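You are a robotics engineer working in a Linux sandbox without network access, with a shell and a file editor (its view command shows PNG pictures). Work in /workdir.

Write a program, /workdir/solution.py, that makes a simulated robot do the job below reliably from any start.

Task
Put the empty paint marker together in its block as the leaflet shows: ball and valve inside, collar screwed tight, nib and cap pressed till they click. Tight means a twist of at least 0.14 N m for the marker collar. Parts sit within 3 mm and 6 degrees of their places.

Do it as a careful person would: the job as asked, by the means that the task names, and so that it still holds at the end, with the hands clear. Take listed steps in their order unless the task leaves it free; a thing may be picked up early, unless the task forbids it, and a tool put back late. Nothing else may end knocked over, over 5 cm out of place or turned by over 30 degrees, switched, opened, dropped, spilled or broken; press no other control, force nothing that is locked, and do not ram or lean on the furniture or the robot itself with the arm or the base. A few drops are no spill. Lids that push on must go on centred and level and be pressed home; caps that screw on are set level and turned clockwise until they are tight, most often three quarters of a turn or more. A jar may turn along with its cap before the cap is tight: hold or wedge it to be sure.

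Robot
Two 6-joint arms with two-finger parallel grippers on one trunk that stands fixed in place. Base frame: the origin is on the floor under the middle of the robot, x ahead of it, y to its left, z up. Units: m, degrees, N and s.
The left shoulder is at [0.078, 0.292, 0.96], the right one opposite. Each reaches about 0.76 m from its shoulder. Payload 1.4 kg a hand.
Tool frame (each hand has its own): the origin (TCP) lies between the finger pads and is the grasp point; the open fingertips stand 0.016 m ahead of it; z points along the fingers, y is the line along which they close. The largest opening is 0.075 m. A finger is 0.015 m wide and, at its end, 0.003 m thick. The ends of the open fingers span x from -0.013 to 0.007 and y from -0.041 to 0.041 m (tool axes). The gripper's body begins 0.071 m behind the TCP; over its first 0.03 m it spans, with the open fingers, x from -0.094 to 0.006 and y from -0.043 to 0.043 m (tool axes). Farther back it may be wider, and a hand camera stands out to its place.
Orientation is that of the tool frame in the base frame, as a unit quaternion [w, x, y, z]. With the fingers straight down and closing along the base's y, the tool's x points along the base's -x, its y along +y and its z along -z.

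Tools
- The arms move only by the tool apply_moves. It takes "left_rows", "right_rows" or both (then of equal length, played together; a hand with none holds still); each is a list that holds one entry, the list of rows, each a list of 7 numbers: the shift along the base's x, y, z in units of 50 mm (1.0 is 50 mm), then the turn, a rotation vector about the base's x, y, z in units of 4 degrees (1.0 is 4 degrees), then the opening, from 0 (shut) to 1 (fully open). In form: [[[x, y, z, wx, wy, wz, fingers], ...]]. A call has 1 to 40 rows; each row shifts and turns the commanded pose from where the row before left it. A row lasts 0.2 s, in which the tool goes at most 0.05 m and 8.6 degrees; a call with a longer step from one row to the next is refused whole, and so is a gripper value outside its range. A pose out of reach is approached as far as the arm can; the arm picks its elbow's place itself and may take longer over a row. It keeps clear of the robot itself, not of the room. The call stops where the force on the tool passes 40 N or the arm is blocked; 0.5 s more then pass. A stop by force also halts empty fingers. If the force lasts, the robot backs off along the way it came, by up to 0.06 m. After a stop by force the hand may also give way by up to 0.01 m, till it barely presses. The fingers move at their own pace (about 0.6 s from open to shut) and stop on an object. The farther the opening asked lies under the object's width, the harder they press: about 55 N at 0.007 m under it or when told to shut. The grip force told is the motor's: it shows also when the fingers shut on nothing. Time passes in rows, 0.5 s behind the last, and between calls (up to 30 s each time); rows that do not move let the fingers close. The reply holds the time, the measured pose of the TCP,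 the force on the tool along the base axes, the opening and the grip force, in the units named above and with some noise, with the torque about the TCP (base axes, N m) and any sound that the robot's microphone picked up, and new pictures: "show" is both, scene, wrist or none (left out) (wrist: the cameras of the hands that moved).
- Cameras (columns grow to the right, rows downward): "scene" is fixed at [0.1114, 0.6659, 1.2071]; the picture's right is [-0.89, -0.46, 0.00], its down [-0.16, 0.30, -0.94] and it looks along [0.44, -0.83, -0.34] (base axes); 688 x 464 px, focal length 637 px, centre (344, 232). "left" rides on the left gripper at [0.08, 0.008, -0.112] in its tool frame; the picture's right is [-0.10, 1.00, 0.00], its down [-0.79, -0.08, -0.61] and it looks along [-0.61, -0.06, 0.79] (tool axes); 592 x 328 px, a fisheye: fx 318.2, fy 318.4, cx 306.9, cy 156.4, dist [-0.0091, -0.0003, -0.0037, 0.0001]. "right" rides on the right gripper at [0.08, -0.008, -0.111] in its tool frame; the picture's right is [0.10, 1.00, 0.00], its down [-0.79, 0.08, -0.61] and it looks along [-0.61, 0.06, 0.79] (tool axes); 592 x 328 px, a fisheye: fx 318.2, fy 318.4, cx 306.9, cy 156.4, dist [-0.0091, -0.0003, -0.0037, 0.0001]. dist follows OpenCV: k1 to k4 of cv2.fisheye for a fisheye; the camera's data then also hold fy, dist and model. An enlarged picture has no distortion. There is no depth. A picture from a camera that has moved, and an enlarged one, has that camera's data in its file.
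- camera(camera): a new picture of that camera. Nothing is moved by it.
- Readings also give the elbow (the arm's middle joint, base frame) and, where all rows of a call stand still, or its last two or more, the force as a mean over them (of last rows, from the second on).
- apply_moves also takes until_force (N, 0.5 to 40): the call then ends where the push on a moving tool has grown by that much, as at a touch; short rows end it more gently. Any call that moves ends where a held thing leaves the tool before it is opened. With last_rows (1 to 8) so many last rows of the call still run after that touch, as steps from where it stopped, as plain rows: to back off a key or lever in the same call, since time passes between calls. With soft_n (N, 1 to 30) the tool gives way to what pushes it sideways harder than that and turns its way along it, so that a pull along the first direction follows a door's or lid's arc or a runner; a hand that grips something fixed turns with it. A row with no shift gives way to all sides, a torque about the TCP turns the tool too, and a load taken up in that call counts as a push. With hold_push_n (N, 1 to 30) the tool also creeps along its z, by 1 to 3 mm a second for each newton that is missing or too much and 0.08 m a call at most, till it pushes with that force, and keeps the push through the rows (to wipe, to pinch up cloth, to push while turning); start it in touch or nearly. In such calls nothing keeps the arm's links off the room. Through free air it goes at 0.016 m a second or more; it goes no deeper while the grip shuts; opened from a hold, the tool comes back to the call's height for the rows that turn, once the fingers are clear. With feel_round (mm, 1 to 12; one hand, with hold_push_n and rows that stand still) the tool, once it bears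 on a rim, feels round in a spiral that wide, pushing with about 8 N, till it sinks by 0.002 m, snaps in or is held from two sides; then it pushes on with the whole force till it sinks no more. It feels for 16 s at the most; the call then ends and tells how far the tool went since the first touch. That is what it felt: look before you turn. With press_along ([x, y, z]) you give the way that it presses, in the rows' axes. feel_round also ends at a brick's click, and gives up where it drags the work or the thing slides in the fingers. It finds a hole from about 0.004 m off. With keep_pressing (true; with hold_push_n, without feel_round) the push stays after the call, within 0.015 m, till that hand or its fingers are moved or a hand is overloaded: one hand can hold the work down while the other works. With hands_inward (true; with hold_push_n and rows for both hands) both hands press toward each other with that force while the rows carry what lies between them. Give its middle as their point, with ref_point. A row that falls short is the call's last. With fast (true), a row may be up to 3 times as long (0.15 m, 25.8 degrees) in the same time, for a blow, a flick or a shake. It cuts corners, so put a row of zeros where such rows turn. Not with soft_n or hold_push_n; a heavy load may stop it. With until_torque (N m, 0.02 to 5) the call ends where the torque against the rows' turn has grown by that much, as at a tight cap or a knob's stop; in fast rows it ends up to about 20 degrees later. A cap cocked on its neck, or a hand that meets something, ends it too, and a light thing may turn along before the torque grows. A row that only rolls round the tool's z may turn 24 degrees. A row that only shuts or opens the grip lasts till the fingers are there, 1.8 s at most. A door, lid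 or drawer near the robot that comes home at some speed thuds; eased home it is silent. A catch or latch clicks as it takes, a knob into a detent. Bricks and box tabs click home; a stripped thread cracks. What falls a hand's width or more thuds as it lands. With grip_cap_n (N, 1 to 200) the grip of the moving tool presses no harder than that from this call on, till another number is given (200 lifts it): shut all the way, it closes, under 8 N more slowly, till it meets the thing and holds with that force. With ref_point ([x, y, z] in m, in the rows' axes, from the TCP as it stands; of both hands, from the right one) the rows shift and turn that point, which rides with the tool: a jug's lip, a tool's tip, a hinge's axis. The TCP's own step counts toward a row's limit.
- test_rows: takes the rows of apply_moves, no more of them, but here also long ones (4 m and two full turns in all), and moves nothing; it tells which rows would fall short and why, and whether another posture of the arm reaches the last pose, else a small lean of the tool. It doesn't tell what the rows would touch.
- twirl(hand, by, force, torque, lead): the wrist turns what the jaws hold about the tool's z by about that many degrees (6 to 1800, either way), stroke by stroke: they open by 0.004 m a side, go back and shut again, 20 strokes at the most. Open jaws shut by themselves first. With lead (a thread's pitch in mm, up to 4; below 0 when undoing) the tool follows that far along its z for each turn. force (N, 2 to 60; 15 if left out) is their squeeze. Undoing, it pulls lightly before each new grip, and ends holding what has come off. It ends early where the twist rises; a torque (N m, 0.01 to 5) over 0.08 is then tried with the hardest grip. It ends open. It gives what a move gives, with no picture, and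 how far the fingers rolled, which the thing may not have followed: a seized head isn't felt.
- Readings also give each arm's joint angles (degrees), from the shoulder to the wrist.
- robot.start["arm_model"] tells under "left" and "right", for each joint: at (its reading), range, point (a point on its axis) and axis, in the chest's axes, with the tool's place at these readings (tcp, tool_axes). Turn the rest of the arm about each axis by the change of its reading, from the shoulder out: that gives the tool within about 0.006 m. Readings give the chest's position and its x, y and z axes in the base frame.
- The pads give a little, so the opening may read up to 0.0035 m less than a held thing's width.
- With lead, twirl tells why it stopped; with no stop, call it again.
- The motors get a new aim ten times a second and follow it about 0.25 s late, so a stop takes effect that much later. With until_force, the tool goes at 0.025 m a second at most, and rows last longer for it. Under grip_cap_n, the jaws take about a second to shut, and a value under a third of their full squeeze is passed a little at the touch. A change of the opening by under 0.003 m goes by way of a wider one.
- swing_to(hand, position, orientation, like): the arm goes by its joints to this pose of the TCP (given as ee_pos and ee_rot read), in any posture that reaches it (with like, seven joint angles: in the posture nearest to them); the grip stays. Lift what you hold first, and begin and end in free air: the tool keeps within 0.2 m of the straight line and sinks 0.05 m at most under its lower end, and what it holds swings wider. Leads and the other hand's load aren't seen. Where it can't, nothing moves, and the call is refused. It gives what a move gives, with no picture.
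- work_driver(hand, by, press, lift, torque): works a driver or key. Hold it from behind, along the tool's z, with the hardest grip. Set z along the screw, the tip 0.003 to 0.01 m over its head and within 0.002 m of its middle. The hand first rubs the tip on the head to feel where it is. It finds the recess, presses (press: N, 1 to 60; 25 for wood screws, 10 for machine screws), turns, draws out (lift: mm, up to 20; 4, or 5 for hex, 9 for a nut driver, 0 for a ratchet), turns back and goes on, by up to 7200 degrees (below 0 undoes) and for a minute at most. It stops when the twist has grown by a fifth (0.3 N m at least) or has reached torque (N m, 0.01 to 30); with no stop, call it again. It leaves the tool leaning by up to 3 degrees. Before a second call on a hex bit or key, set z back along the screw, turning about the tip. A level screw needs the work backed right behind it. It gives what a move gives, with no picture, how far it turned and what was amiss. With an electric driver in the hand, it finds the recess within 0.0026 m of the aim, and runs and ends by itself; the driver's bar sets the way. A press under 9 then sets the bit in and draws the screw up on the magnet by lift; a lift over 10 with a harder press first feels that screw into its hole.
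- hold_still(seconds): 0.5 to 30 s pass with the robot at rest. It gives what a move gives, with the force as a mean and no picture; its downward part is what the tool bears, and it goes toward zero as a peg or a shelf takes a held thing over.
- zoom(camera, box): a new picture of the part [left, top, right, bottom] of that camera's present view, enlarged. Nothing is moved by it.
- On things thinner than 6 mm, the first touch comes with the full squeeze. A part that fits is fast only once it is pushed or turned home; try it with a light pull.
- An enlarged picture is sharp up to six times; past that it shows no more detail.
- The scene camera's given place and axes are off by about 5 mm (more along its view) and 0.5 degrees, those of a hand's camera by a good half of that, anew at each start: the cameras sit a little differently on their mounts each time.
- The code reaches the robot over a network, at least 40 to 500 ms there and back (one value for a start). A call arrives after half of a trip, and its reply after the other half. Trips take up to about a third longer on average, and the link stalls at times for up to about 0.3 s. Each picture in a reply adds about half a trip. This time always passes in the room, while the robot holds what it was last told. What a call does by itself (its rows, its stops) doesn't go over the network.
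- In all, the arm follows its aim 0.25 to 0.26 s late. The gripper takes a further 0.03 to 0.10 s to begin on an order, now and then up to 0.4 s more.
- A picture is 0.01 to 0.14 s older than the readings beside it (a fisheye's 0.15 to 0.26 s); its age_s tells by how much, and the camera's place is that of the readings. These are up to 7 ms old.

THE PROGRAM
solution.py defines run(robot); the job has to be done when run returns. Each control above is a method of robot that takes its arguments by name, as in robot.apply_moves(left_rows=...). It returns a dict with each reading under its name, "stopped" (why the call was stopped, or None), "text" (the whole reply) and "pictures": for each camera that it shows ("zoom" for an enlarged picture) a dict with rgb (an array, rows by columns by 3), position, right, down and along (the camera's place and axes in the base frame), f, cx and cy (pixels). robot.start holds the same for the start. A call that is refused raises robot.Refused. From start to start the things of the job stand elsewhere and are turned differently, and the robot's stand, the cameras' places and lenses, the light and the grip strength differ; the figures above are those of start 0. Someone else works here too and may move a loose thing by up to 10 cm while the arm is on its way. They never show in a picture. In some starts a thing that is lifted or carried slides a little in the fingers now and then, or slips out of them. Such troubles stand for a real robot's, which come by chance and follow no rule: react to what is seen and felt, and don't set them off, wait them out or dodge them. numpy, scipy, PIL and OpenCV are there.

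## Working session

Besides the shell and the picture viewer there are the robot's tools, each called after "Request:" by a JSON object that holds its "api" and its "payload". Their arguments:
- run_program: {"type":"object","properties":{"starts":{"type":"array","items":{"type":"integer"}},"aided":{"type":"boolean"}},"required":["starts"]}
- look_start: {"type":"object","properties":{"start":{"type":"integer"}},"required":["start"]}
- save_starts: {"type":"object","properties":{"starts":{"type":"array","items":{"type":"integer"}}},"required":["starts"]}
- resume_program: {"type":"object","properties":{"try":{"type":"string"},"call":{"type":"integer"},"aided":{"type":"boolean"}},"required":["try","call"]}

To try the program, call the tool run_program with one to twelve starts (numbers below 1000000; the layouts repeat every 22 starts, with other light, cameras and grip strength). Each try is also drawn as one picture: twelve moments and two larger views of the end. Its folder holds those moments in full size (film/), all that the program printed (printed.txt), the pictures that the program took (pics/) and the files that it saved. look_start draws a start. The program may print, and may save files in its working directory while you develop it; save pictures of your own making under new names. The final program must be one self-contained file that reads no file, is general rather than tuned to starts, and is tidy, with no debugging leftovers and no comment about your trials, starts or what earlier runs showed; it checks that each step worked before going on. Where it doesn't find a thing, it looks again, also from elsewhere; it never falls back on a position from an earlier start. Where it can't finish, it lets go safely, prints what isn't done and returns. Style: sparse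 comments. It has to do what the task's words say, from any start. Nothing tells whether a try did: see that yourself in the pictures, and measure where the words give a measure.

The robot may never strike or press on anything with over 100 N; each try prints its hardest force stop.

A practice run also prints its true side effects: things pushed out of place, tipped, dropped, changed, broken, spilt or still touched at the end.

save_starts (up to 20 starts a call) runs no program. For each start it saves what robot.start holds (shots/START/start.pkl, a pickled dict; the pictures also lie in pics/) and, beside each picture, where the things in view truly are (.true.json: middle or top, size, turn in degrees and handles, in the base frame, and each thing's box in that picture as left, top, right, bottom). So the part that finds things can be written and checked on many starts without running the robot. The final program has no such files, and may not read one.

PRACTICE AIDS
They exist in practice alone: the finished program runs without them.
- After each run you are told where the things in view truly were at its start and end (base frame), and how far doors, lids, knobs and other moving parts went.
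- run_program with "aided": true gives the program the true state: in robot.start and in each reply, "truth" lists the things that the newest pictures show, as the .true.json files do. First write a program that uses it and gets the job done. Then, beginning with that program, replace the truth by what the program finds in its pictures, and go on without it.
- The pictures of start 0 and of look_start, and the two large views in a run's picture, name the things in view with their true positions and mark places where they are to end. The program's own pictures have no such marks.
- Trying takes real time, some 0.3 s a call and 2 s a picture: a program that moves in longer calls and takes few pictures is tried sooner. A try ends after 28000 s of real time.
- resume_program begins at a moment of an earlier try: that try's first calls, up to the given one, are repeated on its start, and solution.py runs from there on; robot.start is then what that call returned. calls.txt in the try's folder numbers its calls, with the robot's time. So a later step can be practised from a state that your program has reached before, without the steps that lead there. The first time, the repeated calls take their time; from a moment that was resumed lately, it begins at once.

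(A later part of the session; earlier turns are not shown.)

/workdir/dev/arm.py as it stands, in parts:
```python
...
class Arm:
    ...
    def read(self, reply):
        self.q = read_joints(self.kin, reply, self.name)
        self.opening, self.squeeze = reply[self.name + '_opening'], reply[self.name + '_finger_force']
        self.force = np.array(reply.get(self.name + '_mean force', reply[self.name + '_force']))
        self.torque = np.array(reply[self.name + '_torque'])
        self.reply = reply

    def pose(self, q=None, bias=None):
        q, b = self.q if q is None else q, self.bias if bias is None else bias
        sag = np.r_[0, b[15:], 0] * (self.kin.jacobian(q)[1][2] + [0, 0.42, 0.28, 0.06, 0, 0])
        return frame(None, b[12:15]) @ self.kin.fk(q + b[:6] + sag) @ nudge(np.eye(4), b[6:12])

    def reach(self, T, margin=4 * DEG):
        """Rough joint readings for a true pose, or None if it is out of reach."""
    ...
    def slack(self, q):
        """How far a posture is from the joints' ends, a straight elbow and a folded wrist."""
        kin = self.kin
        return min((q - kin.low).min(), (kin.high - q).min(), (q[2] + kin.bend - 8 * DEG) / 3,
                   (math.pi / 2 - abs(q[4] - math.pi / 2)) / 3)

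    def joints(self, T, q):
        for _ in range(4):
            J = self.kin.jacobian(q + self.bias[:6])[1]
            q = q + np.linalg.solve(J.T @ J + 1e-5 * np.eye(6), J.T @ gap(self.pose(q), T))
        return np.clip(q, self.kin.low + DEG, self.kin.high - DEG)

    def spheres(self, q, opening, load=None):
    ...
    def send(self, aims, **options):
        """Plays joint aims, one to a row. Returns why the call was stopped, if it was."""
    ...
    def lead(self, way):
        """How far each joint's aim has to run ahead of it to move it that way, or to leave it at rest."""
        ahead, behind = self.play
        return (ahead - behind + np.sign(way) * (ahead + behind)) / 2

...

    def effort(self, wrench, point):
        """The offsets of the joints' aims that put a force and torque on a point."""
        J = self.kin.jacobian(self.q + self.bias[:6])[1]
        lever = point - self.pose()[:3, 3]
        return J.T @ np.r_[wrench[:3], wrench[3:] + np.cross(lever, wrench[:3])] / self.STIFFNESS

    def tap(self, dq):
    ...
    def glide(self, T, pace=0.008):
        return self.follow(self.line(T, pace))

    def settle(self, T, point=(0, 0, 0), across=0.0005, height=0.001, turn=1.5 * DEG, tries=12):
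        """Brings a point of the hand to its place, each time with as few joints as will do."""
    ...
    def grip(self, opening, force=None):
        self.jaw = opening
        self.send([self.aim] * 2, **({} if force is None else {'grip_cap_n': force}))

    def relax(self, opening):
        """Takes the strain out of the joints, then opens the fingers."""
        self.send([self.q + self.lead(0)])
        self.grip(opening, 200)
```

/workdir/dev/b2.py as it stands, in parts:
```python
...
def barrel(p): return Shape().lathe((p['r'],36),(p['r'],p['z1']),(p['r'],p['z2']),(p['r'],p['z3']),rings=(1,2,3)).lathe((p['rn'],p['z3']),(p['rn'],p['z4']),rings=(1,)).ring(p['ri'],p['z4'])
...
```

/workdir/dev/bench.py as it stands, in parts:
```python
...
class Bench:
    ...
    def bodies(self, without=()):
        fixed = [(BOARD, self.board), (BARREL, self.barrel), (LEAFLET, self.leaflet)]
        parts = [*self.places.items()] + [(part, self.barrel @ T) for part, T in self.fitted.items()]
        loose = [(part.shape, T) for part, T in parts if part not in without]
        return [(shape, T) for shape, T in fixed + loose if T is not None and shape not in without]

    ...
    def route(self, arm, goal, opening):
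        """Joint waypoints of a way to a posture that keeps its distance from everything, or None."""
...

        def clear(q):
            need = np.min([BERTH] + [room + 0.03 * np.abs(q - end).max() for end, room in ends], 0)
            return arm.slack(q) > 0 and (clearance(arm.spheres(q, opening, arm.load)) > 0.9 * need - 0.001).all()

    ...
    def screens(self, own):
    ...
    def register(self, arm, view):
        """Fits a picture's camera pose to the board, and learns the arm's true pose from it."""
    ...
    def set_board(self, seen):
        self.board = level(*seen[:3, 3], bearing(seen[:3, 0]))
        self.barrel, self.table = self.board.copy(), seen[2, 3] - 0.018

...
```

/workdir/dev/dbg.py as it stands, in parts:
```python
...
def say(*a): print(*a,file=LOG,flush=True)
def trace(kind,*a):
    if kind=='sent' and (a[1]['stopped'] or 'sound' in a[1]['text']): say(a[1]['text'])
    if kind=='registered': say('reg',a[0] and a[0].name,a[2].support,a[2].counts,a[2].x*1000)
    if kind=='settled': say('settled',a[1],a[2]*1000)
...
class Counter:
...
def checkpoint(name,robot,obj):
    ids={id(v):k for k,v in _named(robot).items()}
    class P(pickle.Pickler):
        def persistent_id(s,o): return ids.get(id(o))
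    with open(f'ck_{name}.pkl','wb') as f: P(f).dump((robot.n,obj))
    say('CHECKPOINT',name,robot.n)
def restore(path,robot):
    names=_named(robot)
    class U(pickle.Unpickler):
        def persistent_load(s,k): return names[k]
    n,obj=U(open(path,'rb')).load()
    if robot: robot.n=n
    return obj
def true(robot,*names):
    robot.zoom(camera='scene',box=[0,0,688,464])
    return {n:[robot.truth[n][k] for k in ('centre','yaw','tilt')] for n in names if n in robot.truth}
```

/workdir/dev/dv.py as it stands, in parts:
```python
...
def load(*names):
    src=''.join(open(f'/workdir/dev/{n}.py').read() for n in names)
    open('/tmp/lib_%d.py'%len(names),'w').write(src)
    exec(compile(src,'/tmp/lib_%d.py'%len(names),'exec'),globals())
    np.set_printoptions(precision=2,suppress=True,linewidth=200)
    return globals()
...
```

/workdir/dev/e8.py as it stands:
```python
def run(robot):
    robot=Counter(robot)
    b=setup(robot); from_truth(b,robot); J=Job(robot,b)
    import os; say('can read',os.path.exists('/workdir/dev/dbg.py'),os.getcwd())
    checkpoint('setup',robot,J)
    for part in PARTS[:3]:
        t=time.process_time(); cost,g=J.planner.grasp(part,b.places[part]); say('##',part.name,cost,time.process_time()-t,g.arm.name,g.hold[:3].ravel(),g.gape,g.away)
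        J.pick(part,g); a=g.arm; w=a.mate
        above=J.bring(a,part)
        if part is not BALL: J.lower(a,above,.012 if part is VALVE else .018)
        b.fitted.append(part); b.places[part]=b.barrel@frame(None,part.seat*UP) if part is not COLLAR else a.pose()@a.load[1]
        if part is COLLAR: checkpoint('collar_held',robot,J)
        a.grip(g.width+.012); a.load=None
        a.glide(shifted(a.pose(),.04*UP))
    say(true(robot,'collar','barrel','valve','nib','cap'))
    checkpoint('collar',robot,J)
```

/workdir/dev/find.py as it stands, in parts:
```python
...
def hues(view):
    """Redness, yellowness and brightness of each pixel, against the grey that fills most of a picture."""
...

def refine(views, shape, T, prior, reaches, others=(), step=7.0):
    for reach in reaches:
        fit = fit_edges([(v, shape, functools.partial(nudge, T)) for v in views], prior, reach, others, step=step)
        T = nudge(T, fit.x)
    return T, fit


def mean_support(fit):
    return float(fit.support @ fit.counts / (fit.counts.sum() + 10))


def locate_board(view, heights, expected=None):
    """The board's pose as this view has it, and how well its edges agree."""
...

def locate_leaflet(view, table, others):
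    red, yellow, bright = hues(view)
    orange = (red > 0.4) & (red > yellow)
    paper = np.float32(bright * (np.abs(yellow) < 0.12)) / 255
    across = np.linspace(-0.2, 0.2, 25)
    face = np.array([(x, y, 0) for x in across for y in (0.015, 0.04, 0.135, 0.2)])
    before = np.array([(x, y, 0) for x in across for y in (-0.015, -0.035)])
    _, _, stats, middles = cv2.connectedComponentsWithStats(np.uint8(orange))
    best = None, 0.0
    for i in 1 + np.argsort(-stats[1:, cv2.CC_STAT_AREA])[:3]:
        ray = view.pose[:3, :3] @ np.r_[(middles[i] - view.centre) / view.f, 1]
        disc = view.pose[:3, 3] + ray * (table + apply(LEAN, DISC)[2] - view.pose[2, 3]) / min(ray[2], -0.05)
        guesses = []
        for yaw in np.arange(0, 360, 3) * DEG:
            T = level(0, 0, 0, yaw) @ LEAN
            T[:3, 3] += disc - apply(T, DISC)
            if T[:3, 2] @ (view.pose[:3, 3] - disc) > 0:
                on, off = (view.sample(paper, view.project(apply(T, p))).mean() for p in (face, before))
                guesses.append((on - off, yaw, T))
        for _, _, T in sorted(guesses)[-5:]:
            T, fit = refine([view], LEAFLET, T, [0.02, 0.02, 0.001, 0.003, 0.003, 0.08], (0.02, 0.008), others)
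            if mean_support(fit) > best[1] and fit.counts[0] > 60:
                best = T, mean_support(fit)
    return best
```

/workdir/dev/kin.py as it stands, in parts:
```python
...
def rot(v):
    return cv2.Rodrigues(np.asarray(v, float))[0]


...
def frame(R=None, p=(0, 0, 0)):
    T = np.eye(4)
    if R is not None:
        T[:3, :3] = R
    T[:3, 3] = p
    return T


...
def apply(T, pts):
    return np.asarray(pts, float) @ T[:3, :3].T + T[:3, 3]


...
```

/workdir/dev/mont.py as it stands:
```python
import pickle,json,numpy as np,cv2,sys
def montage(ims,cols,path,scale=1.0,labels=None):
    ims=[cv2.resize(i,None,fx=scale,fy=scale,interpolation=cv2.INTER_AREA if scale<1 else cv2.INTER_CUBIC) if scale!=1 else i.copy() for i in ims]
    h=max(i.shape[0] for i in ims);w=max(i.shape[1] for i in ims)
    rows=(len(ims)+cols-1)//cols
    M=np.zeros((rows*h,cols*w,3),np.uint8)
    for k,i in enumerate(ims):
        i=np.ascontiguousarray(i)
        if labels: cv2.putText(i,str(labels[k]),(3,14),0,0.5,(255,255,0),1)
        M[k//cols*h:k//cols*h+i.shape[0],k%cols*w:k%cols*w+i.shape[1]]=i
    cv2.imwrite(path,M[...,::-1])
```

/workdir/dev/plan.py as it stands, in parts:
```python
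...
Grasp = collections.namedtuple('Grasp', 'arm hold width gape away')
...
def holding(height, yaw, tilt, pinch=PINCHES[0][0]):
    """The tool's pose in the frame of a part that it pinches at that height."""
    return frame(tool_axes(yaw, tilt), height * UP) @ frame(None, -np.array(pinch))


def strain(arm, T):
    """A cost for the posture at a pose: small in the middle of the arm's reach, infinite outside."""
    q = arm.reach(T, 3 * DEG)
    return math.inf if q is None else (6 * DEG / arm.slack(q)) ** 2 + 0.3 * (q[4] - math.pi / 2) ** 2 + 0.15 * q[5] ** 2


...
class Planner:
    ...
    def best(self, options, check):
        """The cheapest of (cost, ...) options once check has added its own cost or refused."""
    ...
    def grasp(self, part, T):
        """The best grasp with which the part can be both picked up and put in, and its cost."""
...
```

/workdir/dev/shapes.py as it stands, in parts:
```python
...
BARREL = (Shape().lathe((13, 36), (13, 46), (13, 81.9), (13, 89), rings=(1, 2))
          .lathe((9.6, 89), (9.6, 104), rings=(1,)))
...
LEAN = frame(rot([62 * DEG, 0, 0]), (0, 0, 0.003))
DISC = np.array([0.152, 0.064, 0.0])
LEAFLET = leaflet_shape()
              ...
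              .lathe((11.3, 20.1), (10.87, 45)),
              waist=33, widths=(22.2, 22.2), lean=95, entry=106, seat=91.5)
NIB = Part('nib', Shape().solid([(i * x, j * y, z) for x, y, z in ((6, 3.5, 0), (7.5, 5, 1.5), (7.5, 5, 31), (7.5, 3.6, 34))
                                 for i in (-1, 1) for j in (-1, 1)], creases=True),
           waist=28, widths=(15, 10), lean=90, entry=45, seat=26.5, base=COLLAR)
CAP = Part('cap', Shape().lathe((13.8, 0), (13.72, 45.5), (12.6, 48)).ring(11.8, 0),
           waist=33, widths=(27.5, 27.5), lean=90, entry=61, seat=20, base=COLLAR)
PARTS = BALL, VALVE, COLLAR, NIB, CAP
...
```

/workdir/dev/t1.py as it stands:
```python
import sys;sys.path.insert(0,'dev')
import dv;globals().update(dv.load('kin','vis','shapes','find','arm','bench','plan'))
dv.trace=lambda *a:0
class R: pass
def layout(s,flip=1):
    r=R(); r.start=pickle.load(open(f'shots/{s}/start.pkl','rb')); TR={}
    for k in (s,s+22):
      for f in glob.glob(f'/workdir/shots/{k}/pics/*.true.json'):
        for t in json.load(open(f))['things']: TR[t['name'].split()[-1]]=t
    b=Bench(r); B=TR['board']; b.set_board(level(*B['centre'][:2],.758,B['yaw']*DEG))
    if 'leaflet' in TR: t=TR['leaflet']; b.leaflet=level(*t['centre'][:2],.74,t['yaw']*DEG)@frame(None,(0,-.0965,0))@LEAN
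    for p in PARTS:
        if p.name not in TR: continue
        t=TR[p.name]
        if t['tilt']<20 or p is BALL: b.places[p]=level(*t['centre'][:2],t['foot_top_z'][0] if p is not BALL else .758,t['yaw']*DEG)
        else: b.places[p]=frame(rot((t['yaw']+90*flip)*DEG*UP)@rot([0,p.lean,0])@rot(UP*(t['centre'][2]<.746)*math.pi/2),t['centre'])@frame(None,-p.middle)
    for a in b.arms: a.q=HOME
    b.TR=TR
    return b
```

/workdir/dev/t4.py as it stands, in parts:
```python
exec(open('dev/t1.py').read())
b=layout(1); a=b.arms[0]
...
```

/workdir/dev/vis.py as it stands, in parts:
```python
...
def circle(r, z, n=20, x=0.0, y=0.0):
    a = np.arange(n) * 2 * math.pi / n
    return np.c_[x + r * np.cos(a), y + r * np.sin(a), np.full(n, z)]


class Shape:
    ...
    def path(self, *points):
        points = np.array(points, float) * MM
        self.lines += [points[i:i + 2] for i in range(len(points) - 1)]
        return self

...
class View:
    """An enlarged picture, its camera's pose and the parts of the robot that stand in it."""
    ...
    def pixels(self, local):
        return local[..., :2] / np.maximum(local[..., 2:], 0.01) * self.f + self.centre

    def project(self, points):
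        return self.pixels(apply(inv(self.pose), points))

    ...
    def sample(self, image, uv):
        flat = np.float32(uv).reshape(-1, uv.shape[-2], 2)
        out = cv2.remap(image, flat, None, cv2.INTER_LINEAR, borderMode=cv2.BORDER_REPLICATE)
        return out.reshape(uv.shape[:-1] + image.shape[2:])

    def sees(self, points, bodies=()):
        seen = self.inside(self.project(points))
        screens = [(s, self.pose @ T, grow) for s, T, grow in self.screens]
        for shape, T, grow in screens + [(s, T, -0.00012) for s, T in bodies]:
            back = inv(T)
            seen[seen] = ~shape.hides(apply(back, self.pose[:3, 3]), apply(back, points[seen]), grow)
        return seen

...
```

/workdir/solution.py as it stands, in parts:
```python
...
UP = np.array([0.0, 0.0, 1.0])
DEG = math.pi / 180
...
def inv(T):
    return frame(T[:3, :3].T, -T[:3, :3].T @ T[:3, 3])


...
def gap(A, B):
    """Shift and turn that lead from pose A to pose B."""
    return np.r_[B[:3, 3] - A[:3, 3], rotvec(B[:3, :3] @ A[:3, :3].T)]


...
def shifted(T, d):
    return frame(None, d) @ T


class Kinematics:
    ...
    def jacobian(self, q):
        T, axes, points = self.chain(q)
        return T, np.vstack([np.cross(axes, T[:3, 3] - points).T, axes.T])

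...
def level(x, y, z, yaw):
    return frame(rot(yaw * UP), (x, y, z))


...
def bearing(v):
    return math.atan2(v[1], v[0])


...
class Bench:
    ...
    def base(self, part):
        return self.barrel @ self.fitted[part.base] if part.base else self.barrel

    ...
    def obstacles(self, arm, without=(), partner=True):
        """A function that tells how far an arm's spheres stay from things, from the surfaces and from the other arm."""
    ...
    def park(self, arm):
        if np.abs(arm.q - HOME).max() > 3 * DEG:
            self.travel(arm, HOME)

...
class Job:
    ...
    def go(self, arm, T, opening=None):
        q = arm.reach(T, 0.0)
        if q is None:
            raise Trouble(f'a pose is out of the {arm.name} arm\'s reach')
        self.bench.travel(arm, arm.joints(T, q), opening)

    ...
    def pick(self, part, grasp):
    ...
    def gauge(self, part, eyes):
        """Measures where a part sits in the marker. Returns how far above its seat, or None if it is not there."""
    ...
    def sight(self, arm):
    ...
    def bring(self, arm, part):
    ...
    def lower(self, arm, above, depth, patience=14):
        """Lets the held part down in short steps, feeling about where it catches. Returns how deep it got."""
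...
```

```bash
cd /workdir && python - <<'E'
s=open('dev/arm.py').read()
s=s.replace('''    def effort(self, wrench, point):
        """The offsets of the joints' aims that put a force and torque on a point."""
        J = self.kin.jacobian(self.q + self.bias[:6])[1]
        lever = point - self.pose()[:3, 3]
        return J.T @ np.r_[wrench[:3], wrench[3:] + np.cross(lever, wrench[:3])] / self.STIFFNESS
''','''    def effort(self, q, point):
        """The offsets of the joints' aims that press down on a point with one newton."""
        J = self.kin.jacobian(q + self.bias[:6])[1]
        return J.T @ np.r_[-UP, np.cross(UP, point - self.pose(q)[:3, 3])] / self.STIFFNESS
''')
open('dev/arm.py','w').write(s)
s=open('dev/plan.py').read()
s+='''
    def pressing(self, part):
        """The grasp on a part in the marker with which an arm gives way least as it presses down."""
        bench, options = self.bench, []
        T = bench.barrel @ bench.fitted[part]
        for arm, yaw, tilt in itertools.product(bench.arms, range(0, 360, 90 if part is NIB else 15), range(-30, 55, 3)):
            hold = holding(part.waist, yaw * DEG, tilt * DEG)
            q = arm.reach(T @ hold, 3 * DEG)
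            if q is not None and arm.reach(shifted(T @ hold, 0.03 * UP), DEG) is not None:
                give = 25 * arm.effort(q, T[:3, 3]) / (10 * DEG)
                options.append((5 * give[3:] @ give[3:] + 0.3 * strain(arm, T @ hold), arm, hold, part.widths[int(yaw % 180 == 0)]))
        rooms = {arm: bench.obstacles(arm, [BARREL, *bench.fitted], False) for arm in bench.arms}

        def check(arm, hold, width):
            if rooms[arm](arm.spheres(arm.reach(T @ hold, 0), width + 0.012)).min() > 0.01:
                return 0, Grasp(arm, hold, width, width + 0.012, UP)
        return self.best(options, check)[1]
'''
open('dev/plan.py','w').write(s)
s=open('dev/shapes.py').read().replace("waist=28, widths=(15","waist=29.5, widths=(15"); open('dev/shapes.py','w').write(s)
s=open('dev/dbg.py').read().replace("""(a[1]['stopped'] or 'sound' in a[1]['text']): say(a[1]['text'])""","""(x:=[l for l in a[1]['text'].split('\\n') if not l.startswith(('left','right','chest','clock','stops so far'))]): say('REPLY',a[1]['clock'],x)""");open('dev/dbg.py','w').write(s)
E
cat > dev/e12.py <<'E'
def press(J,robot,part):
    b=J.bench; g=J.planner.pressing(part); a=g.arm; T=b.barrel@b.fitted[part]; say(a.name,g.hold[2])
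    b.park(a.mate); J.go(a,shifted(T@g.hold,.03*UP),g.gape); J.gauge(part,[a]); T=b.barrel@b.fitted[part]
    a.glide(T@g.hold,.004); a.settle(T@g.hold,(0,0,.009),.0008,.001); a.grip(0,200); q=a.q; push=a.effort(q,T[:3,3]); P=a.pose(); say('push',push/DEG)
    checkpoint('press'+part.name,robot,(J,a))
    for F in range(6,41,3):
        st=a.send([q+a.lead(0)+push*F]*3)
        say('press',F,gap(P,a.pose())[:3]*1000,a.force,(q+a.lead(0)+push*F-a.q)/DEG)
        if st or 'click' in a.reply['text']: say(list(a.reply.keys())[-6:]); break
    a.send([q+a.lead(0)]*2); a.relax(g.gape); a.glide(shifted(a.pose(),.03*UP)); say('above',J.gauge(part,[a]),true(robot,'nib','cap','collar'))
def run(robot):
    robot=Counter(robot); J=restore('/workdir/runs/020_start1/ck_nib.pkl',robot); b=J.bench
    for part in PARTS[3:]:
        if part is CAP:
            cost,g=J.planner.grasp(part,b.places[part]); J.pick(part,g); a=g.arm
            above=J.bring(a,part)
            J.lower(a,above,.011); J.sight(a); a.settle(above(-.0145),a.load[1][:3,3],.0004,.001)
        else:
            a=b.arms[0]; G=inv(b.base(part))@a.pose()@a.load[1]; G=level(0,0,part.entry,round(bearing(G[:,0])/math.pi)*math.pi)
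            above=lambda h,s=(0,0): b.base(part)@shifted(G,(*s,h))@inv(a.load[1])
        J.lower(a,above,part.entry-part.seat-.004)
        T=a.pose()@a.load[1]; a.relax(a.opening+.012); a.load=None
        b.fitted[part]=inv(b.barrel)@T; b.fitted[part][2,3]=.091+part.seat+.002; a.glide(shifted(a.pose(),.03*UP)); say('above',J.gauge(part,b.arms),true(robot,'nib','cap','collar'))
        press(J,robot,part)
E
cat dev/{kin,vis,shapes,find,arm,bench,plan,job,dbg,e12}.py > solution.py
```

```text
(no output)
```

Request:
{"api": "resume_program", "payload": {"try": "020_start1", "call": 348, "aided": true}}

```text
start 1: the program crashed; ended at 648 s after 50 calls; force stops 0; side effects: jm barrel tipped; picture: runs/021_start1/film.png
truly, at the start (base frame, m): mixing ball middle [0.541, -0.152, 0.763], turned -167.0 degrees; marker valve middle [0.554, -0.002, 0.775], turned -96.0 degrees; marker collar middle [0.489, -0.114, 0.78], turned 100.0 degrees; felt nib middle [0.529, 0.082, 0.775], turned -86.0 degrees; jumbo marker cap middle [0.453, 0.168, 0.782], turned 101.0 degrees; empty marker barrel middle [0.51, 0.04, 0.81], turned -90.0 degrees; marker filling board middle [0.51, 0.04, 0.767], turned -90.0 degrees
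truly, at the end (base frame, m): marker valve middle [0.634, 0.06, 0.752], turned -12.0 degrees; marker collar middle [0.637, 0.073, 0.753], turned 168.0 degrees; felt nib middle [0.642, 0.096, 0.753], turned -12.0 degrees; jumbo marker cap middle [0.476, 0.153, 0.782], turned 101.0 degrees; marker filling board middle [0.534, 0.025, 0.767], turned -90.0 degrees; empty marker barrel middle [0.623, 0.013, 0.753], turned -13.0 degrees; paint marker leaflet middle [0.77, 0.161, 0.873], turned -102.0 degrees
Traceback (most recent call last):
  File "solution.py", line 1423, in run
    cost,g=J.planner.grasp(part,b.places[part]); J.pick(part,g); a=g.arm
                                                 ~~~~~~^^^^^^^^
  File "solution.py", line 1173, in pick
    self.recheck(arm, part)
    ~~~~~~~~~~~~^^^^^^^^^^^
  File "solution.py", line 1165, in recheck
    raise Trouble(f'the {part.name} is no longer where it was')
<run_path>.Trouble: the cap is no longer where it was
```

```bash
cd /workdir; for d in runs/021*; do echo == $d; grep -v "^reg\|^twist -\?0.0\|^watch" $d/log.txt | cut -c1-200; done
```

```text
== runs/021_start1
lower 0 [ 0.   -0.98 -0.42] [0. 0.] [0.6 0.  0.3]
lower 0 [-0.82 -0.86 -3.54] [0. 0.] [-1.2  0.9 -0.9]
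lower 0 [-1.11  0.26 -4.45] [0. 0.] [ 0.5  0.4 -0.3]
lower 1 [  2.44   1.44 -11.1 ] [ 0.77 -0.18] [-1.6  0.4 -0.4]
lower 0 [  0.58  -1.22 -14.17] [0. 0.] [-0.8  0.6  0.6]
fit 1 gauge [  0.31   0.06 121.39   0.04  -0.24  34.85] [0.76 0.81] [98. 85.]
above 0.003992627072160717 {'nib': [[0.51, 0.04, 0.896], -55.0, 0], 'cap': [[0.453, 0.168, 0.782], 101.0, 0], 'collar': [[0.51, 0.04, 0.871], 125.0, 0]}
left [-0.36  0.   -0.93  0.04]
fit 2 gauge [  0.17   0.08 121.17   0.02  -0.28  34.85] [0.78] [92.]
settled 9 [-0.17  0.47  0.1   5.62 -5.85 -0.  ]
push [ 0.    0.36  0.21  0.24  0.05 -0.  ]
CHECKPOINT pressnib 376
REPLY 620.7 ['heard: snap']
press 6 [-0.89  0.62 -1.97] [-0.41  0.32  1.9 ] [0.14 1.67 1.32 1.12 0.22 0.14]
press 9 [-0.48  1.12 -3.03] [-4.44  2.1   5.21] [0.21 2.31 2.53 1.46 0.39 0.17]
press 12 [-0.78  0.7  -3.55] [-3.98  2.08  7.25] [0.13 3.26 3.3  2.09 0.47 0.15]
press 15 [-0.81  1.16 -4.14] [-2.01  1.15 11.02] [0.18 4.32 3.83 2.85 0.64 0.12]
press 18 [-1.5   1.82 -4.79] [-2.    1.01 14.03] [0.2  5.37 4.4  3.42 0.77 0.13]
press 21 [-1.22  2.55 -5.67] [-3.19  1.29 17.56] [0.24 6.06 5.58 3.72 0.81 0.15]
press 24 [-2.81  2.45 -7.55] [-0.62  0.37 20.64] [0.12 6.99 6.12 4.24 0.87 0.16]
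press 27 [-2.96  3.25 -8.49] [ 0.34 -0.03 24.14] [0.19 8.21 6.28 5.22 1.03 0.13]
press 30 [ -3.52   3.57 -12.57] [-1.22  0.52 25.1 ] [0.19 8.74 7.06 5.79 1.2  0.15]
press 33 [ -3.39   4.51 -14.43] [ 1.33 -0.65 28.51] [0.27 9.71 7.48 6.63 1.32 0.21]
press 36 [ 0.47  1.6  -2.06] [ 4.34 -2.54  7.84] [ 0.31 12.1   8.21  8.16  1.82  0.16]
press 39 [-0.07  1.52 -2.57] [ 3.29 -1.62  7.96] [ 0.24 13.14  8.83  8.81  1.86  0.14]
REPLY 639.1 ['heard: thud']
fit 3 gauge [  0.     0.   121.17   0.     0.    34.85] [0.] [0.]
above None {'nib': [[0.642, 0.096, 0.753], -12.0, 90], 'cap': [[0.476, 0.153, 0.782], 101.0, 0], 'collar': [[0.637, 0.073, 0.753], 168.0, 90]}
fit 4 recheck [ 4.45 -2.96  0.07  0.11 -0.09 -0.18] [0.24] [121.]
```

```bash
cd /workdir && python - <<'E'
s=open('dev/e12.py').read()
s=s.replace("range(6,41,3)","range(2,27,2)").replace("'click' in a.reply['text']): ","'heard' in a.reply['text']): ").replace("'click' in a.reply['text']","'heard' in a.reply['text']")
open('dev/e12.py','w').write(s)
s=open('dev/shapes.py').read().replace("entry=45, seat=26.5","entry=45, seat=29.2").replace("entry=106, seat=91.5","entry=106, seat=91").replace("entry=61, seat=20","entry=63.5, seat=20"); open('dev/shapes.py','w').write(s)
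s=open('dev/e12.py').read().replace("J.lower(a,above,.011)","J.lower(a,above,.0125)").replace("above(-.0145)","above(-.017)").replace("part.entry-part.seat-.004","part.entry-part.seat-.005"); open('dev/e12.py','w').write(s)
E
cat dev/{kin,vis,shapes,find,arm,bench,plan,job,dbg,e12}.py > solution.py
```

```text
(no output)
```

Request:
{"api": "resume_program", "payload": {"try": "020_start1", "call": 348, "aided": true}}

```text
start 1: the program crashed; ended at 630 s after 39 calls; force stops 0; side effects: none; picture: runs/022_start1/film.png
truly, at the start (base frame, m): mixing ball middle [0.541, -0.152, 0.763], turned -167.0 degrees; marker valve middle [0.554, -0.002, 0.775], turned -96.0 degrees; marker collar middle [0.489, -0.114, 0.78], turned 100.0 degrees; felt nib middle [0.529, 0.082, 0.775], turned -86.0 degrees; jumbo marker cap middle [0.453, 0.168, 0.782], turned 101.0 degrees; empty marker barrel middle [0.51, 0.04, 0.81], turned -90.0 degrees; marker filling board middle [0.51, 0.04, 0.767], turned -90.0 degrees
truly, at the end (base frame, m): marker collar middle [0.51, 0.04, 0.871], turned 125.0 degrees; felt nib middle [0.51, 0.04, 0.895], turned -56.0 degrees; jumbo marker cap middle [0.453, 0.168, 0.782], turned 101.0 degrees; empty marker barrel middle [0.51, 0.04, 0.81], turned -92.0 degrees; marker filling board middle [0.51, 0.04, 0.767], turned -90.0 degrees; paint marker leaflet middle [0.77, 0.161, 0.873], turned -102.0 degrees
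Traceback (most recent call last):
  File "solution.py", line 1423, in run
    cost,g=J.planner.grasp(part,b.places[part]); J.pick(part,g); a=g.arm
                                                 ~~~~~~^^^^^^^^
  File "solution.py", line 1172, in pick
    self.go(arm, shifted(bench.places[part] @ grasp.hold, far), grasp.gape)
    ~~~~~~~^^^^^^^^^^^^^^^^^^^^^^^^^^^^^^^^^^^^^^^^^^^^^^^^^^^^^^^^^^^^^^^^
  File "solution.py", line 1156, in go
    self.bench.travel(arm, arm.joints(T, q), opening)
    ~~~~~~~~~~~~~~~~~^^^^^^^^^^^^^^^^^^^^^^^^^^^^^^^^
  File "solution.py", line 844, in travel
    raise Trouble(f'no clear way for the {arm.name} arm')
<run_path>.Trouble: no clear way for the left arm
```

```bash
cd /workdir; for d in runs/022*; do echo == $d; grep -v "^reg\|^twist -\?0.0\|^watch" $d/log.txt | cut -c1-200; done
```

```text
== runs/022_start1
lower 0 [ 0.   -0.98 -0.42] [0. 0.] [0.6 0.  0.3]
lower 0 [-0.85 -0.74 -3.54] [0. 0.] [-1.1  0.9 -0.9]
lower 0 [-1.12  0.26 -4.36] [0. 0.] [ 0.4  0.4 -0.3]
lower 1 [  1.92   0.96 -10.27] [ 0.78 -0.18] [-1.   0.1 -0.2]
fit 1 gauge [  0.24  -0.12 121.34  -0.    -0.17  34.78] [0.71 0.83] [98. 85.]
above 0.0012439478620787127 {'nib': [[0.51, 0.04, 0.896], -54.0, 0], 'cap': [[0.453, 0.168, 0.782], 101.0, 0], 'collar': [[0.51, 0.04, 0.871], 125.0, 0]}
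left [-0.36  0.   -0.93  0.04]
fit 2 gauge [ -0.07   0.03 121.27  -0.05  -0.18  34.78] [0.72] [92.]
settled 11 [-0.68  0.31 -0.35 15.01 -6.17  1.96]
push [ 0.    0.36  0.21  0.25  0.07 -0.  ]
CHECKPOINT pressnib 377
press 2 [-0.07  0.12  2.25] [-5.72  3.18 -0.67] [ 0.12  0.05  1.48 -0.57 -0.01  0.11]
press 4 [-2.02  0.59 -0.49] [-0.08  0.13  1.08] [ 0.05  0.78  1.32 -0.06  0.11  0.12]
REPLY 622.7 ['heard: snap']
press 6 [-0.47  1.19 -2.32] [-0.31  0.01  2.8 ] [0.13 1.28 1.73 0.74 0.05 0.11]
["left joints allow a turn about the tool's z of", 'chest position', 'chest axes', 'heard', 'truth', 'pictures']
fit 3 gauge [ -0.43   0.41 119.98  -0.1   -0.19  34.78] [0.81] [96.]
above -0.00011534145831270867 {'nib': [[0.51, 0.04, 0.895], -56.0, 0], 'cap': [[0.453, 0.168, 0.782], 101.0, 0], 'collar': [[0.51, 0.04, 0.871], 125.0, 0]}
```

```bash
cd /workdir && cat > dev/t5.py <<'E'
import sys,os;sys.path.insert(0,'/workdir/dev'); os.makedirs('/tmp/w',exist_ok=True); os.chdir('/tmp/w')
import dv;globals().update(dv.load(*os.environ.get('LIB','kin vis shapes find arm bench plan job dbg').split()))
dv.say=print
E
cat > dev/t6.py <<'E'
exec(open('/workdir/dev/t5.py').read())
J,a=restore('/workdir/runs/022_start1/ck_pressnib.pkl',None); b=J.bench
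a.q=a.joints(shifted(a.pose(),.03*UP),a.q); print(a.q/DEG,a.slack(a.q)/DEG,a.kin.low/DEG,a.kin.high/DEG)
c,g=J.planner.grasp(CAP,b.places[CAP]); T=shifted(b.places[CAP]@g.hold,.06/g.away[2]*g.away); q=a.joints(T,a.reach(T,0)); print(q/DEG)
r=b.obstacles(a); print(r(a.spheres(a.q,g.gape)),r(a.spheres(q,g.gape)),a.mate.q/DEG); t=time.time(); print(b.route(a,q,g.gape),time.time()-t)
E
python dev/t6.py
```

```text
[ 27.81  56.94  27.77  77.09  77.58 -24.9 ] 2.0002723846819466 [-148.  -88.    2.  -88.    2. -118.] [173. 118. 175.  88. 178. 118.]
[ 17.46  13.5  123.52   9.1   87.1   -0.73]
[0.02 0.06 0.04] [0.04 0.06 0.04] [-7.83  4.05 80.78 69.81 89.92 -0.3 ]
[array([ 0.3 ,  0.05,  2.18,  0.32,  1.52, -0.01]), array([ 0.3 ,  0.24,  2.16,  0.16,  1.52, -0.01])] 0.10599613189697266
```

```bash
cd /workdir && python - <<'E'
s=open('dev/bench.py').read()
s=s.replace("""
        def clear(q):
            need""","""        slack = min(0.0, arm.slack(arm.q), arm.slack(goal)) - 1e-6

        def clear(q):
            need""").replace("return arm.slack(q) > 0 and (clearance","return arm.slack(q) > slack and (clearance")
open('dev/bench.py','w').write(s)
s=open('dev/plan.py').read()
s=s.replace("arm.reach(shifted(T @ hold, 0.03 * UP), DEG) is not None","arm.reach(shifted(T @ hold, 0.03 * UP), 4 * DEG) is not None").replace("5 * give[3:] @ give[3:] + 0.3 * strain","2 * give[3:] @ give[3:] + strain")
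open('dev/plan.py','w').write(s)
E
cat dev/{kin,vis,shapes,find,arm,bench,plan,job,dbg,e12}.py > solution.py
```

```text
(no output)
```

Request:
{"api": "resume_program", "payload": {"try": "020_start1", "call": 348, "aided": true}}

```text
start 1: the program ran to its end; ended at 740 s after 126 calls; force stops 0; side effects: none; picture: runs/023_start1/film.png
truly, at the start (base frame, m): mixing ball middle [0.541, -0.152, 0.763], turned -167.0 degrees; marker valve middle [0.554, -0.002, 0.775], turned -96.0 degrees; marker collar middle [0.489, -0.114, 0.78], turned 100.0 degrees; felt nib middle [0.529, 0.082, 0.775], turned -86.0 degrees; jumbo marker cap middle [0.453, 0.168, 0.782], turned 101.0 degrees; empty marker barrel middle [0.51, 0.04, 0.81], turned -90.0 degrees; marker filling board middle [0.51, 0.04, 0.767], turned -90.0 degrees
truly, at the end (base frame, m): marker collar middle [0.51, 0.04, 0.871], turned 126.0 degrees; felt nib middle [0.51, 0.04, 0.895], turned -55.0 degrees; jumbo marker cap middle [0.51, 0.04, 0.893], turned 96.0 degrees; empty marker barrel middle [0.51, 0.04, 0.81], turned -91.0 degrees; marker filling board middle [0.51, 0.04, 0.767], turned -90.0 degrees; paint marker leaflet middle [0.77, 0.161, 0.873], turned -102.0 degrees
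```

```bash
cd /workdir; for d in runs/023*; do echo == $d; grep -v "^reg\|^twist -\?0.0\|^watch" $d/log.txt | cut -c1-200 | tail -n +12; done
```

```text
== runs/023_start1
press 2 [-0.26 -0.21 -0.42] [ 1.68 -0.8   1.13] [0.11 0.37 0.35 0.55 0.13 0.06]
REPLY 615.0 ['heard: snap']
press 4 [-0.19  0.65 -1.74] [ 1.43 -0.61  2.48] [0.16 0.99 0.71 1.19 0.18 0.05]
["left joints allow a turn about the tool's z of", 'chest position', 'chest axes', 'heard', 'truth', 'pictures']
fit 3 gauge [  0.09   0.01 120.13   0.04  -0.33  34.7 ] [0.81] [89.]
above 3.571986408912667e-05 {'nib': [[0.51, 0.039, 0.895], -55.0, 0], 'cap': [[0.453, 0.168, 0.782], 101.0, 0], 'collar': [[0.51, 0.039, 0.871], 125.0, 0]}
fit 4 recheck [ 0.57 -0.31 -0.2   0.17  0.16  0.  ] [0.89] [185.]
fit 5 recheck [-0.18  0.05  0.2   0.02  0.05  0.36] [0.89] [197.]
settled 5 [-0.34 -0.4   0.23  4.28 -2.1  -0.71]
gripped cap 0.0266 30.5
fit 6 held [-0.07  0.41  0.38 -0.37 -0.08  0.  ] [0.91 0.89] [115.  82.]
fit 7 held [ 0.06 -0.    0.13 -0.05  0.01  0.  ] [0.92 0.91] [115.  84.]
settled 1 [-0.01 -0.45 -0.99  8.12 -4.94 -1.93]
lower 0 [-1.21  0.07  0.45] [0. 0.] [ 0.1  0.6 -0.4]
lower 0 [-0.78  0.19 -2.09] [0. 0.] [-0.2  1.3 -0.8]
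lower 0 [ 1.37  0.66 -7.58] [0. 0.] [0.1 0.5 0.3]
lower 0 [  2.42   0.17 -12.03] [0. 0.] [-0.3  0.3 -0.3]
fit 8 held [-0.39  0.18 -0.27  0.15  0.    0.  ] [0.9  0.84] [117.  84.]
settled 11 [-0.29  0.    0.97 -5.35 -6.64  6.21]
lower 0 [ -2.3   -0.11 -18.3 ] [0. 0.] [ 0.6 -0.3  0.2]
lower 1 [ -1.48  -1.1  -18.46] [1.61 0.08] [ 0.3 -0.6  1.3]
lower 2 [  1.14   0.22 -18.33] [2.65 0.85] [-2.6  1.7 -1.5]
lower 3 [  0.47   0.07 -18.8 ] [1.84 0.69] [-1.3  1.6 -0.7]
fit 9 gauge [   1.09    0.46  112.17   -1.45   -0.37 -174.22] [0.81 0.8 ] [124. 156.]
above 0.0012677874417536157 {'nib': [[0.51, 0.039, 0.895], -55.0, 0], 'cap': [[0.511, 0.04, 0.894], 96.0, 0], 'collar': [[0.51, 0.04, 0.871], 126.0, 0]}
left [-0.36  0.   -0.93  0.04]
fit 10 gauge [   0.96    0.16  112.25   -1.13    0.06 -174.22] [0.85] [154.]
settled 12 [-4.42  2.51 -6.5  23.5  16.42  1.15]
push [ 0.    0.36  0.21  0.27  0.01 -0.  ]
CHECKPOINT presscap 460
press 2 [ 0.1  -0.06 -0.04] [-0.33 -0.01  0.04] [ 0.16  0.75  0.03  0.76  0.05 -0.02]
press 4 [-0.5  -0.2  -0.46] [ 0.41 -0.5   2.27] [ 0.12  1.47  0.39  1.26  0.07 -0.01]
press 6 [-0.53 -0.17 -1.13] [ 3.8  -2.17  7.56] [ 0.08  2.42  0.22  2.28 -0.03 -0.02]
press 8 [-0.63  0.08 -1.68] [ 1.05 -0.51  8.1 ] [ 0.1   3.1   0.61  2.82 -0.01 -0.02]
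press 10 [-0.31 -0.01 -2.23] [-0.71  0.47  8.92] [ 0.14  3.75  1.04  3.45  0.1  -0.02]
press 12 [-0.5   0.13 -2.53] [-0.42  0.05 10.38] [ 0.12  4.48  1.39  4.02  0.01 -0.03]
REPLY 734.1 ['heard: snap']
press 14 [-1.22  0.82 -3.8 ] [-0.51  0.14 11.54] [ 0.14  5.08  1.8   4.36  0.01 -0.03]
["left joints allow a turn about the tool's z of", 'chest position', 'chest axes', 'heard', 'truth', 'pictures']
fit 11 gauge [   0.13   -0.62  111.66   -0.13    0.63 -174.22] [0.85] [155.]
above 0.0007613538898993029 {'nib': [[0.51, 0.04, 0.895], -55.0, 0], 'cap': [[0.51, 0.04, 0.893], 96.0, 0], 'collar': [[0.51, 0.04, 0.871], 126.0, 0]}
```

```bash
cd /workdir && cat > dev/t7.py <<'E'
exec(open('dev/t1.py').read())
for s in range(22):
    try: b=layout(s)
    except KeyError: continue
    print(s,' '.join(f"{p.name[:3]}{'L' if T[2,2]<.5 else ''}{tuple((apply(inv(b.board)@T,p.middle)[:2]*1000).round().astype(int).tolist())}".replace(' ','') for p,T in b.places.items()), 'leaf',None if b.leaflet is None else ((inv(b.board)@b.leaflet)[:2,3]*1000).round())
E
python dev/t7.py
```

```text
0 bal(-127,-22) val(-129,22) col(-123,-79) nib(8,-62) cap(138,-30) leaf None
1 bal(192,31) val(42,44) col(154,-21) nib(-42,19) cap(-128,-57) leaf None
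2 bal(189,-40) val(-141,-14) colL(151,114) nib(-106,-85) cap(-189,-57) leaf None
3 bal(119,35) val(-40,5) col(143,-27) nibL(59,-74) cap(-7,55) leaf [ 34. 111.]
4 val(4,-57) colL(-73,-106) nib(96,-104) cap(-133,-32) leaf None
5 bal(113,31) val(40,-79) colL(14,116) nibL(-65,-89) capL(-178,103) leaf [-79. 156.]
6 bal(52,-42) val(101,-76) col(174,-24) nib(-9,-87) cap(-50,-56) leaf [-88. 132.]
8 bal(13,47) val(38,0) colL(250,69) nib(-48,-17) cap(155,-52) leaf [-48. 157.]
9 bal(-158,55) valL(1,88) colL(-121,-118) nib(3,-95) capL(156,-117) leaf [ 91. 198.]
10 bal(62,58) val(-163,-64) col(-98,57) nib(46,-78) cap(-55,-40) leaf [ 89. 170.]
11 bal(87,55) val(-198,64) col(-47,-13) nib(-99,-92) capL(-38,-112) leaf None
12 bal(-134,-22) val(-105,-78) colL(-13,-120) nibL(17,-123) cap(47,33) leaf [-19. 169.]
13 bal(-94,46) val(118,-15) colL(10,119) nib(-71,-119) cap(129,44) leaf [-69. 164.]
14 bal(6,-47) val(-55,-18) col(183,-49) nib(47,-115) cap(-101,80) leaf None
15 val(-195,19) colL(28,-101) nib(-61,-95) capL(241,-36) leaf None
16 bal(-118,15) valL(-232,-35) col(41,-54) nib(-54,-28) capL(226,-4) leaf [-105.   97.]
17 bal(191,-47) val(4,-44) col(134,-52) nib(42,-10) cap(168,30) leaf None
18 bal(18,42) val(132,-1) col(-52,80) nib(108,-103) cap(69,-49) leaf [-15. 177.]
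19 bal(-185,55) val(-171,-76) col(22,54) nib(-56,3) cap(-171,-23) leaf None
20 bal(-106,35) val(83,-78) col(185,-64) nib(-88,-119) capL(-89,113) leaf [-99. 149.]
21 bal(-85,58) val(153,-47) colL(173,96) nib(113,-116) capL(79,-102) leaf [ 75. 112.]
```

```bash
cd /workdir && python - <<'E'
s=open('dev/find.py').read()
s=s[:s.index('def locate_leaflet')]+'''def locate_leaflet(view, table, others):
    """The leaflet's pose, found from the orange disc on it, and how well its edges agree."""
    red, yellow, bright = hues(view)
    free = 1 - view.mask([(s, view.pose @ T) for s, T, _ in view.screens] + others)
    orange = np.float32((red > 0.4) & (red > yellow))
    paper = np.float32(bright * (np.abs(yellow) < 0.12)) / 255
    maps = np.dstack([(orange - 0.5) * free, paper * free, free])
    across = np.linspace(-0.2, 0.2, 21)
    probes = (np.vstack([circle(r, 0, 12) for r in (0.02, 0.038)]) + DISC, circle(0.056, 0) + DISC,
              np.array([(x, y, 0) for x in across for y in (0.015, 0.04, 0.135, 0.2)]),
              np.array([(x, y, 0) for x in across for y in (-0.015, -0.035)]))
    _, _, stats, middles = cv2.connectedComponentsWithStats(np.uint8(orange))
    guesses = []
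    for i in 1 + np.argsort(-stats[1:, cv2.CC_STAT_AREA])[:3]:
        ray = view.pose[:3, :3] @ np.r_[(middles[i] - view.centre) / view.f, 1]
        disc = view.pose[:3, 3] + ray * (table + apply(LEAN, DISC)[2] - view.pose[2, 3]) / min(ray[2], -0.05)
        discs = disc + lattice(0.06, 0.01)
        for yaw in np.arange(0, 360, 4) * DEG:
            R = rot(yaw * UP) @ LEAN[:3, :3]
            if R[:, 2] @ ray < 0:
                inner, outer, on, off = (view.sample(maps, view.project(discs[:, None] + (p - DISC) @ R.T)).mean(1)
                                         for p in probes)
                score = inner[:, 0] - outer[:, 0] + on[:, 1] / (on[:, 2] + 0.05) - off[:, 1] / (off[:, 2] + 0.05)
                guesses.append((score.max(), yaw, frame(R, discs[score.argmax()] - R @ DISC)))
    best = None, 0.0
    for _, _, T in sorted(guesses, key=lambda g: -g[0])[:14]:
        T, fit = refine([view], LEAFLET, T, [0.02, 0.02, 0.001, 0.003, 0.003, 0.08], (0.02, 0.008), others)
        if mean_support(fit) > best[1] and fit.counts[0] > 60:
            best = T, mean_support(fit)
    return best
'''
s=s.replace('''def refine(''','''def lattice(half, step):
    steps = np.arange(-half, half + step / 2, step)
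    return np.array([(x, y, 0) for x in steps for y in steps])


def refine(''')
open('dev/find.py','w').write(s)
s=open('dev/vis.py').read()
s=s.replace('''    def sees(self''','''    def mask(self, bodies):
        """1 in the pixels that the bodies cover."""
        mask = np.zeros(self.size[::-1], np.float32)
        for shape, T in bodies:
            for points in shape.pieces:
                local = apply(inv(self.pose) @ T, points)
                ahead = local[:, 2] > 0.02
                a, b = local[ahead, None], local[~ahead]
                cuts = a + (b - a) * (a[..., 2:] - 0.02) / (a[..., 2:] - b[:, 2:])
                if ahead.any():
                    uv = self.pixels(np.vstack([local[ahead], cuts.reshape(-1, 3)]))
                    cv2.fillConvexPoly(mask, cv2.convexHull(np.int32(uv.round())), 1)
        return mask

    def sees(self''')
open('dev/vis.py','w').write(s)
E
cat > dev/t8.py <<'E'
exec(open('/workdir/dev/t5.py').read())
class R: pass
dv.trace=lambda *a:0
for s in range(int(sys.argv[1]),40,2):
    r=R(); r.start=pickle.load(open(f'/workdir/shots/{s}/start.pkl','rb')); b=Bench(r); t=time.time()
    v=View(r.start['pictures']['scene'],b.scene,b.screens(None))
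    seen,sup=locate_board(v,np.arange(0.68,0.85,0.02)); b.set_board(seen)
    b.scene=v.pose=b.board@inv(seen)@b.scene; b.register(None,v)
    b.leaflet,s2=locate_leaflet(v,b.table,b.bodies()); T=inv(b.board)@b.leaflet
    print(s%22,s,f'{sup:.2f} {s2:.2f}',(T[:2,3]*1000).round(),round(bearing(T[:,0])/DEG),f'{time.time()-t:.0f}s')
E
cat > dev/par.sh <<'E'
#!/bin/bash
export OMP_NUM_THREADS=1 OPENBLAS_NUM_THREADS=1
f=$1; shift
python $f 0 "$@" > /tmp/o0 2>&1 & python $f 1 "$@" >/tmp/o1 2>&1; wait; cat /tmp/o0 /tmp/o1
E
chmod +x dev/par.sh; dev/par.sh dev/t8.py | sort -n | paste - - 
```

```text
0 0 0.86 0.78 [ 92. 133.] 10 2s	0 22 0.85 0.82 [ 94. 138.] 9 2s
1 1 0.81 0.81 [-137.  174.] -13 2s	1 23 0.78 0.82 [-140.  168.] -12 2s
2 2 0.82 0.77 [-64. 194.] -2 2s	2 24 0.84 0.74 [-62. 191.] -3 2s
3 25 0.85 0.81 [ 29. 115.] 3 2s	3 3 0.81 0.75 [ 32. 112.] 3 2s
4 26 0.84 0.77 [-129.   95.] 2 2s	4 4 0.84 0.75 [-127.   95.] 2 1s
5 27 0.86 0.78 [-74. 164.] 4 2s	5 5 0.87 0.80 [-75. 167.] 4 2s
6 28 0.85 0.77 [-81. 131.] 10 2s	6 6 0.86 0.81 [-94. 136.] 11 1s
7 29 0.78 0.76 [  6. 176.] 0 2s	7 7 0.83 0.78 [ 16. 174.] 0 1s
8 30 0.85 0.75 [-52. 162.] -11 2s	8 8 0.84 0.76 [-43. 153.] -11 1s
9 31 0.87 0.77 [ 94. 204.] 3 2s	9 9 0.87 0.76 [ 94. 202.] 3 2s
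10 10 0.77 0.33 [ 84. 257.] -19 1s	10 32 0.74 0.72 [100. 171.] 11 2s
11 11 0.87 0.80 [-21. 154.] 10 2s	11 33 0.86 0.81 [-23. 161.] 10 2s
12 12 0.85 0.76 [-21. 170.] 2 2s	12 34 0.85 0.81 [-17. 173.] 1 2s
13 13 0.85 0.80 [-74. 170.] -6 2s	13 35 0.86 0.76 [-66. 161.] -7 2s
14 14 0.86 0.81 [ 58. 198.] 4 2s	14 36 0.86 0.79 [ 63. 193.] 3 2s
15 15 0.85 0.77 [  5. 168.] -1 2s	15 37 0.86 0.77 [ -1. 171.] -1 1s
16 16 0.83 0.77 [-112.  101.] 4 2s	16 38 0.86 0.80 [-103.  101.] 3 2s
17 17 0.80 0.79 [54. 91.] 0 2s	17 39 0.82 0.80 [47. 99.] 1 1s
18 18 0.85 0.77 [-21. 181.] 4 2s	19 19 0.85 0.81 [ 65. 149.] 4 2s
20 20 0.84 0.76 [-91. 146.] -4 2s	21 21 0.85 0.78 [ 80. 120.] 3 2s
```

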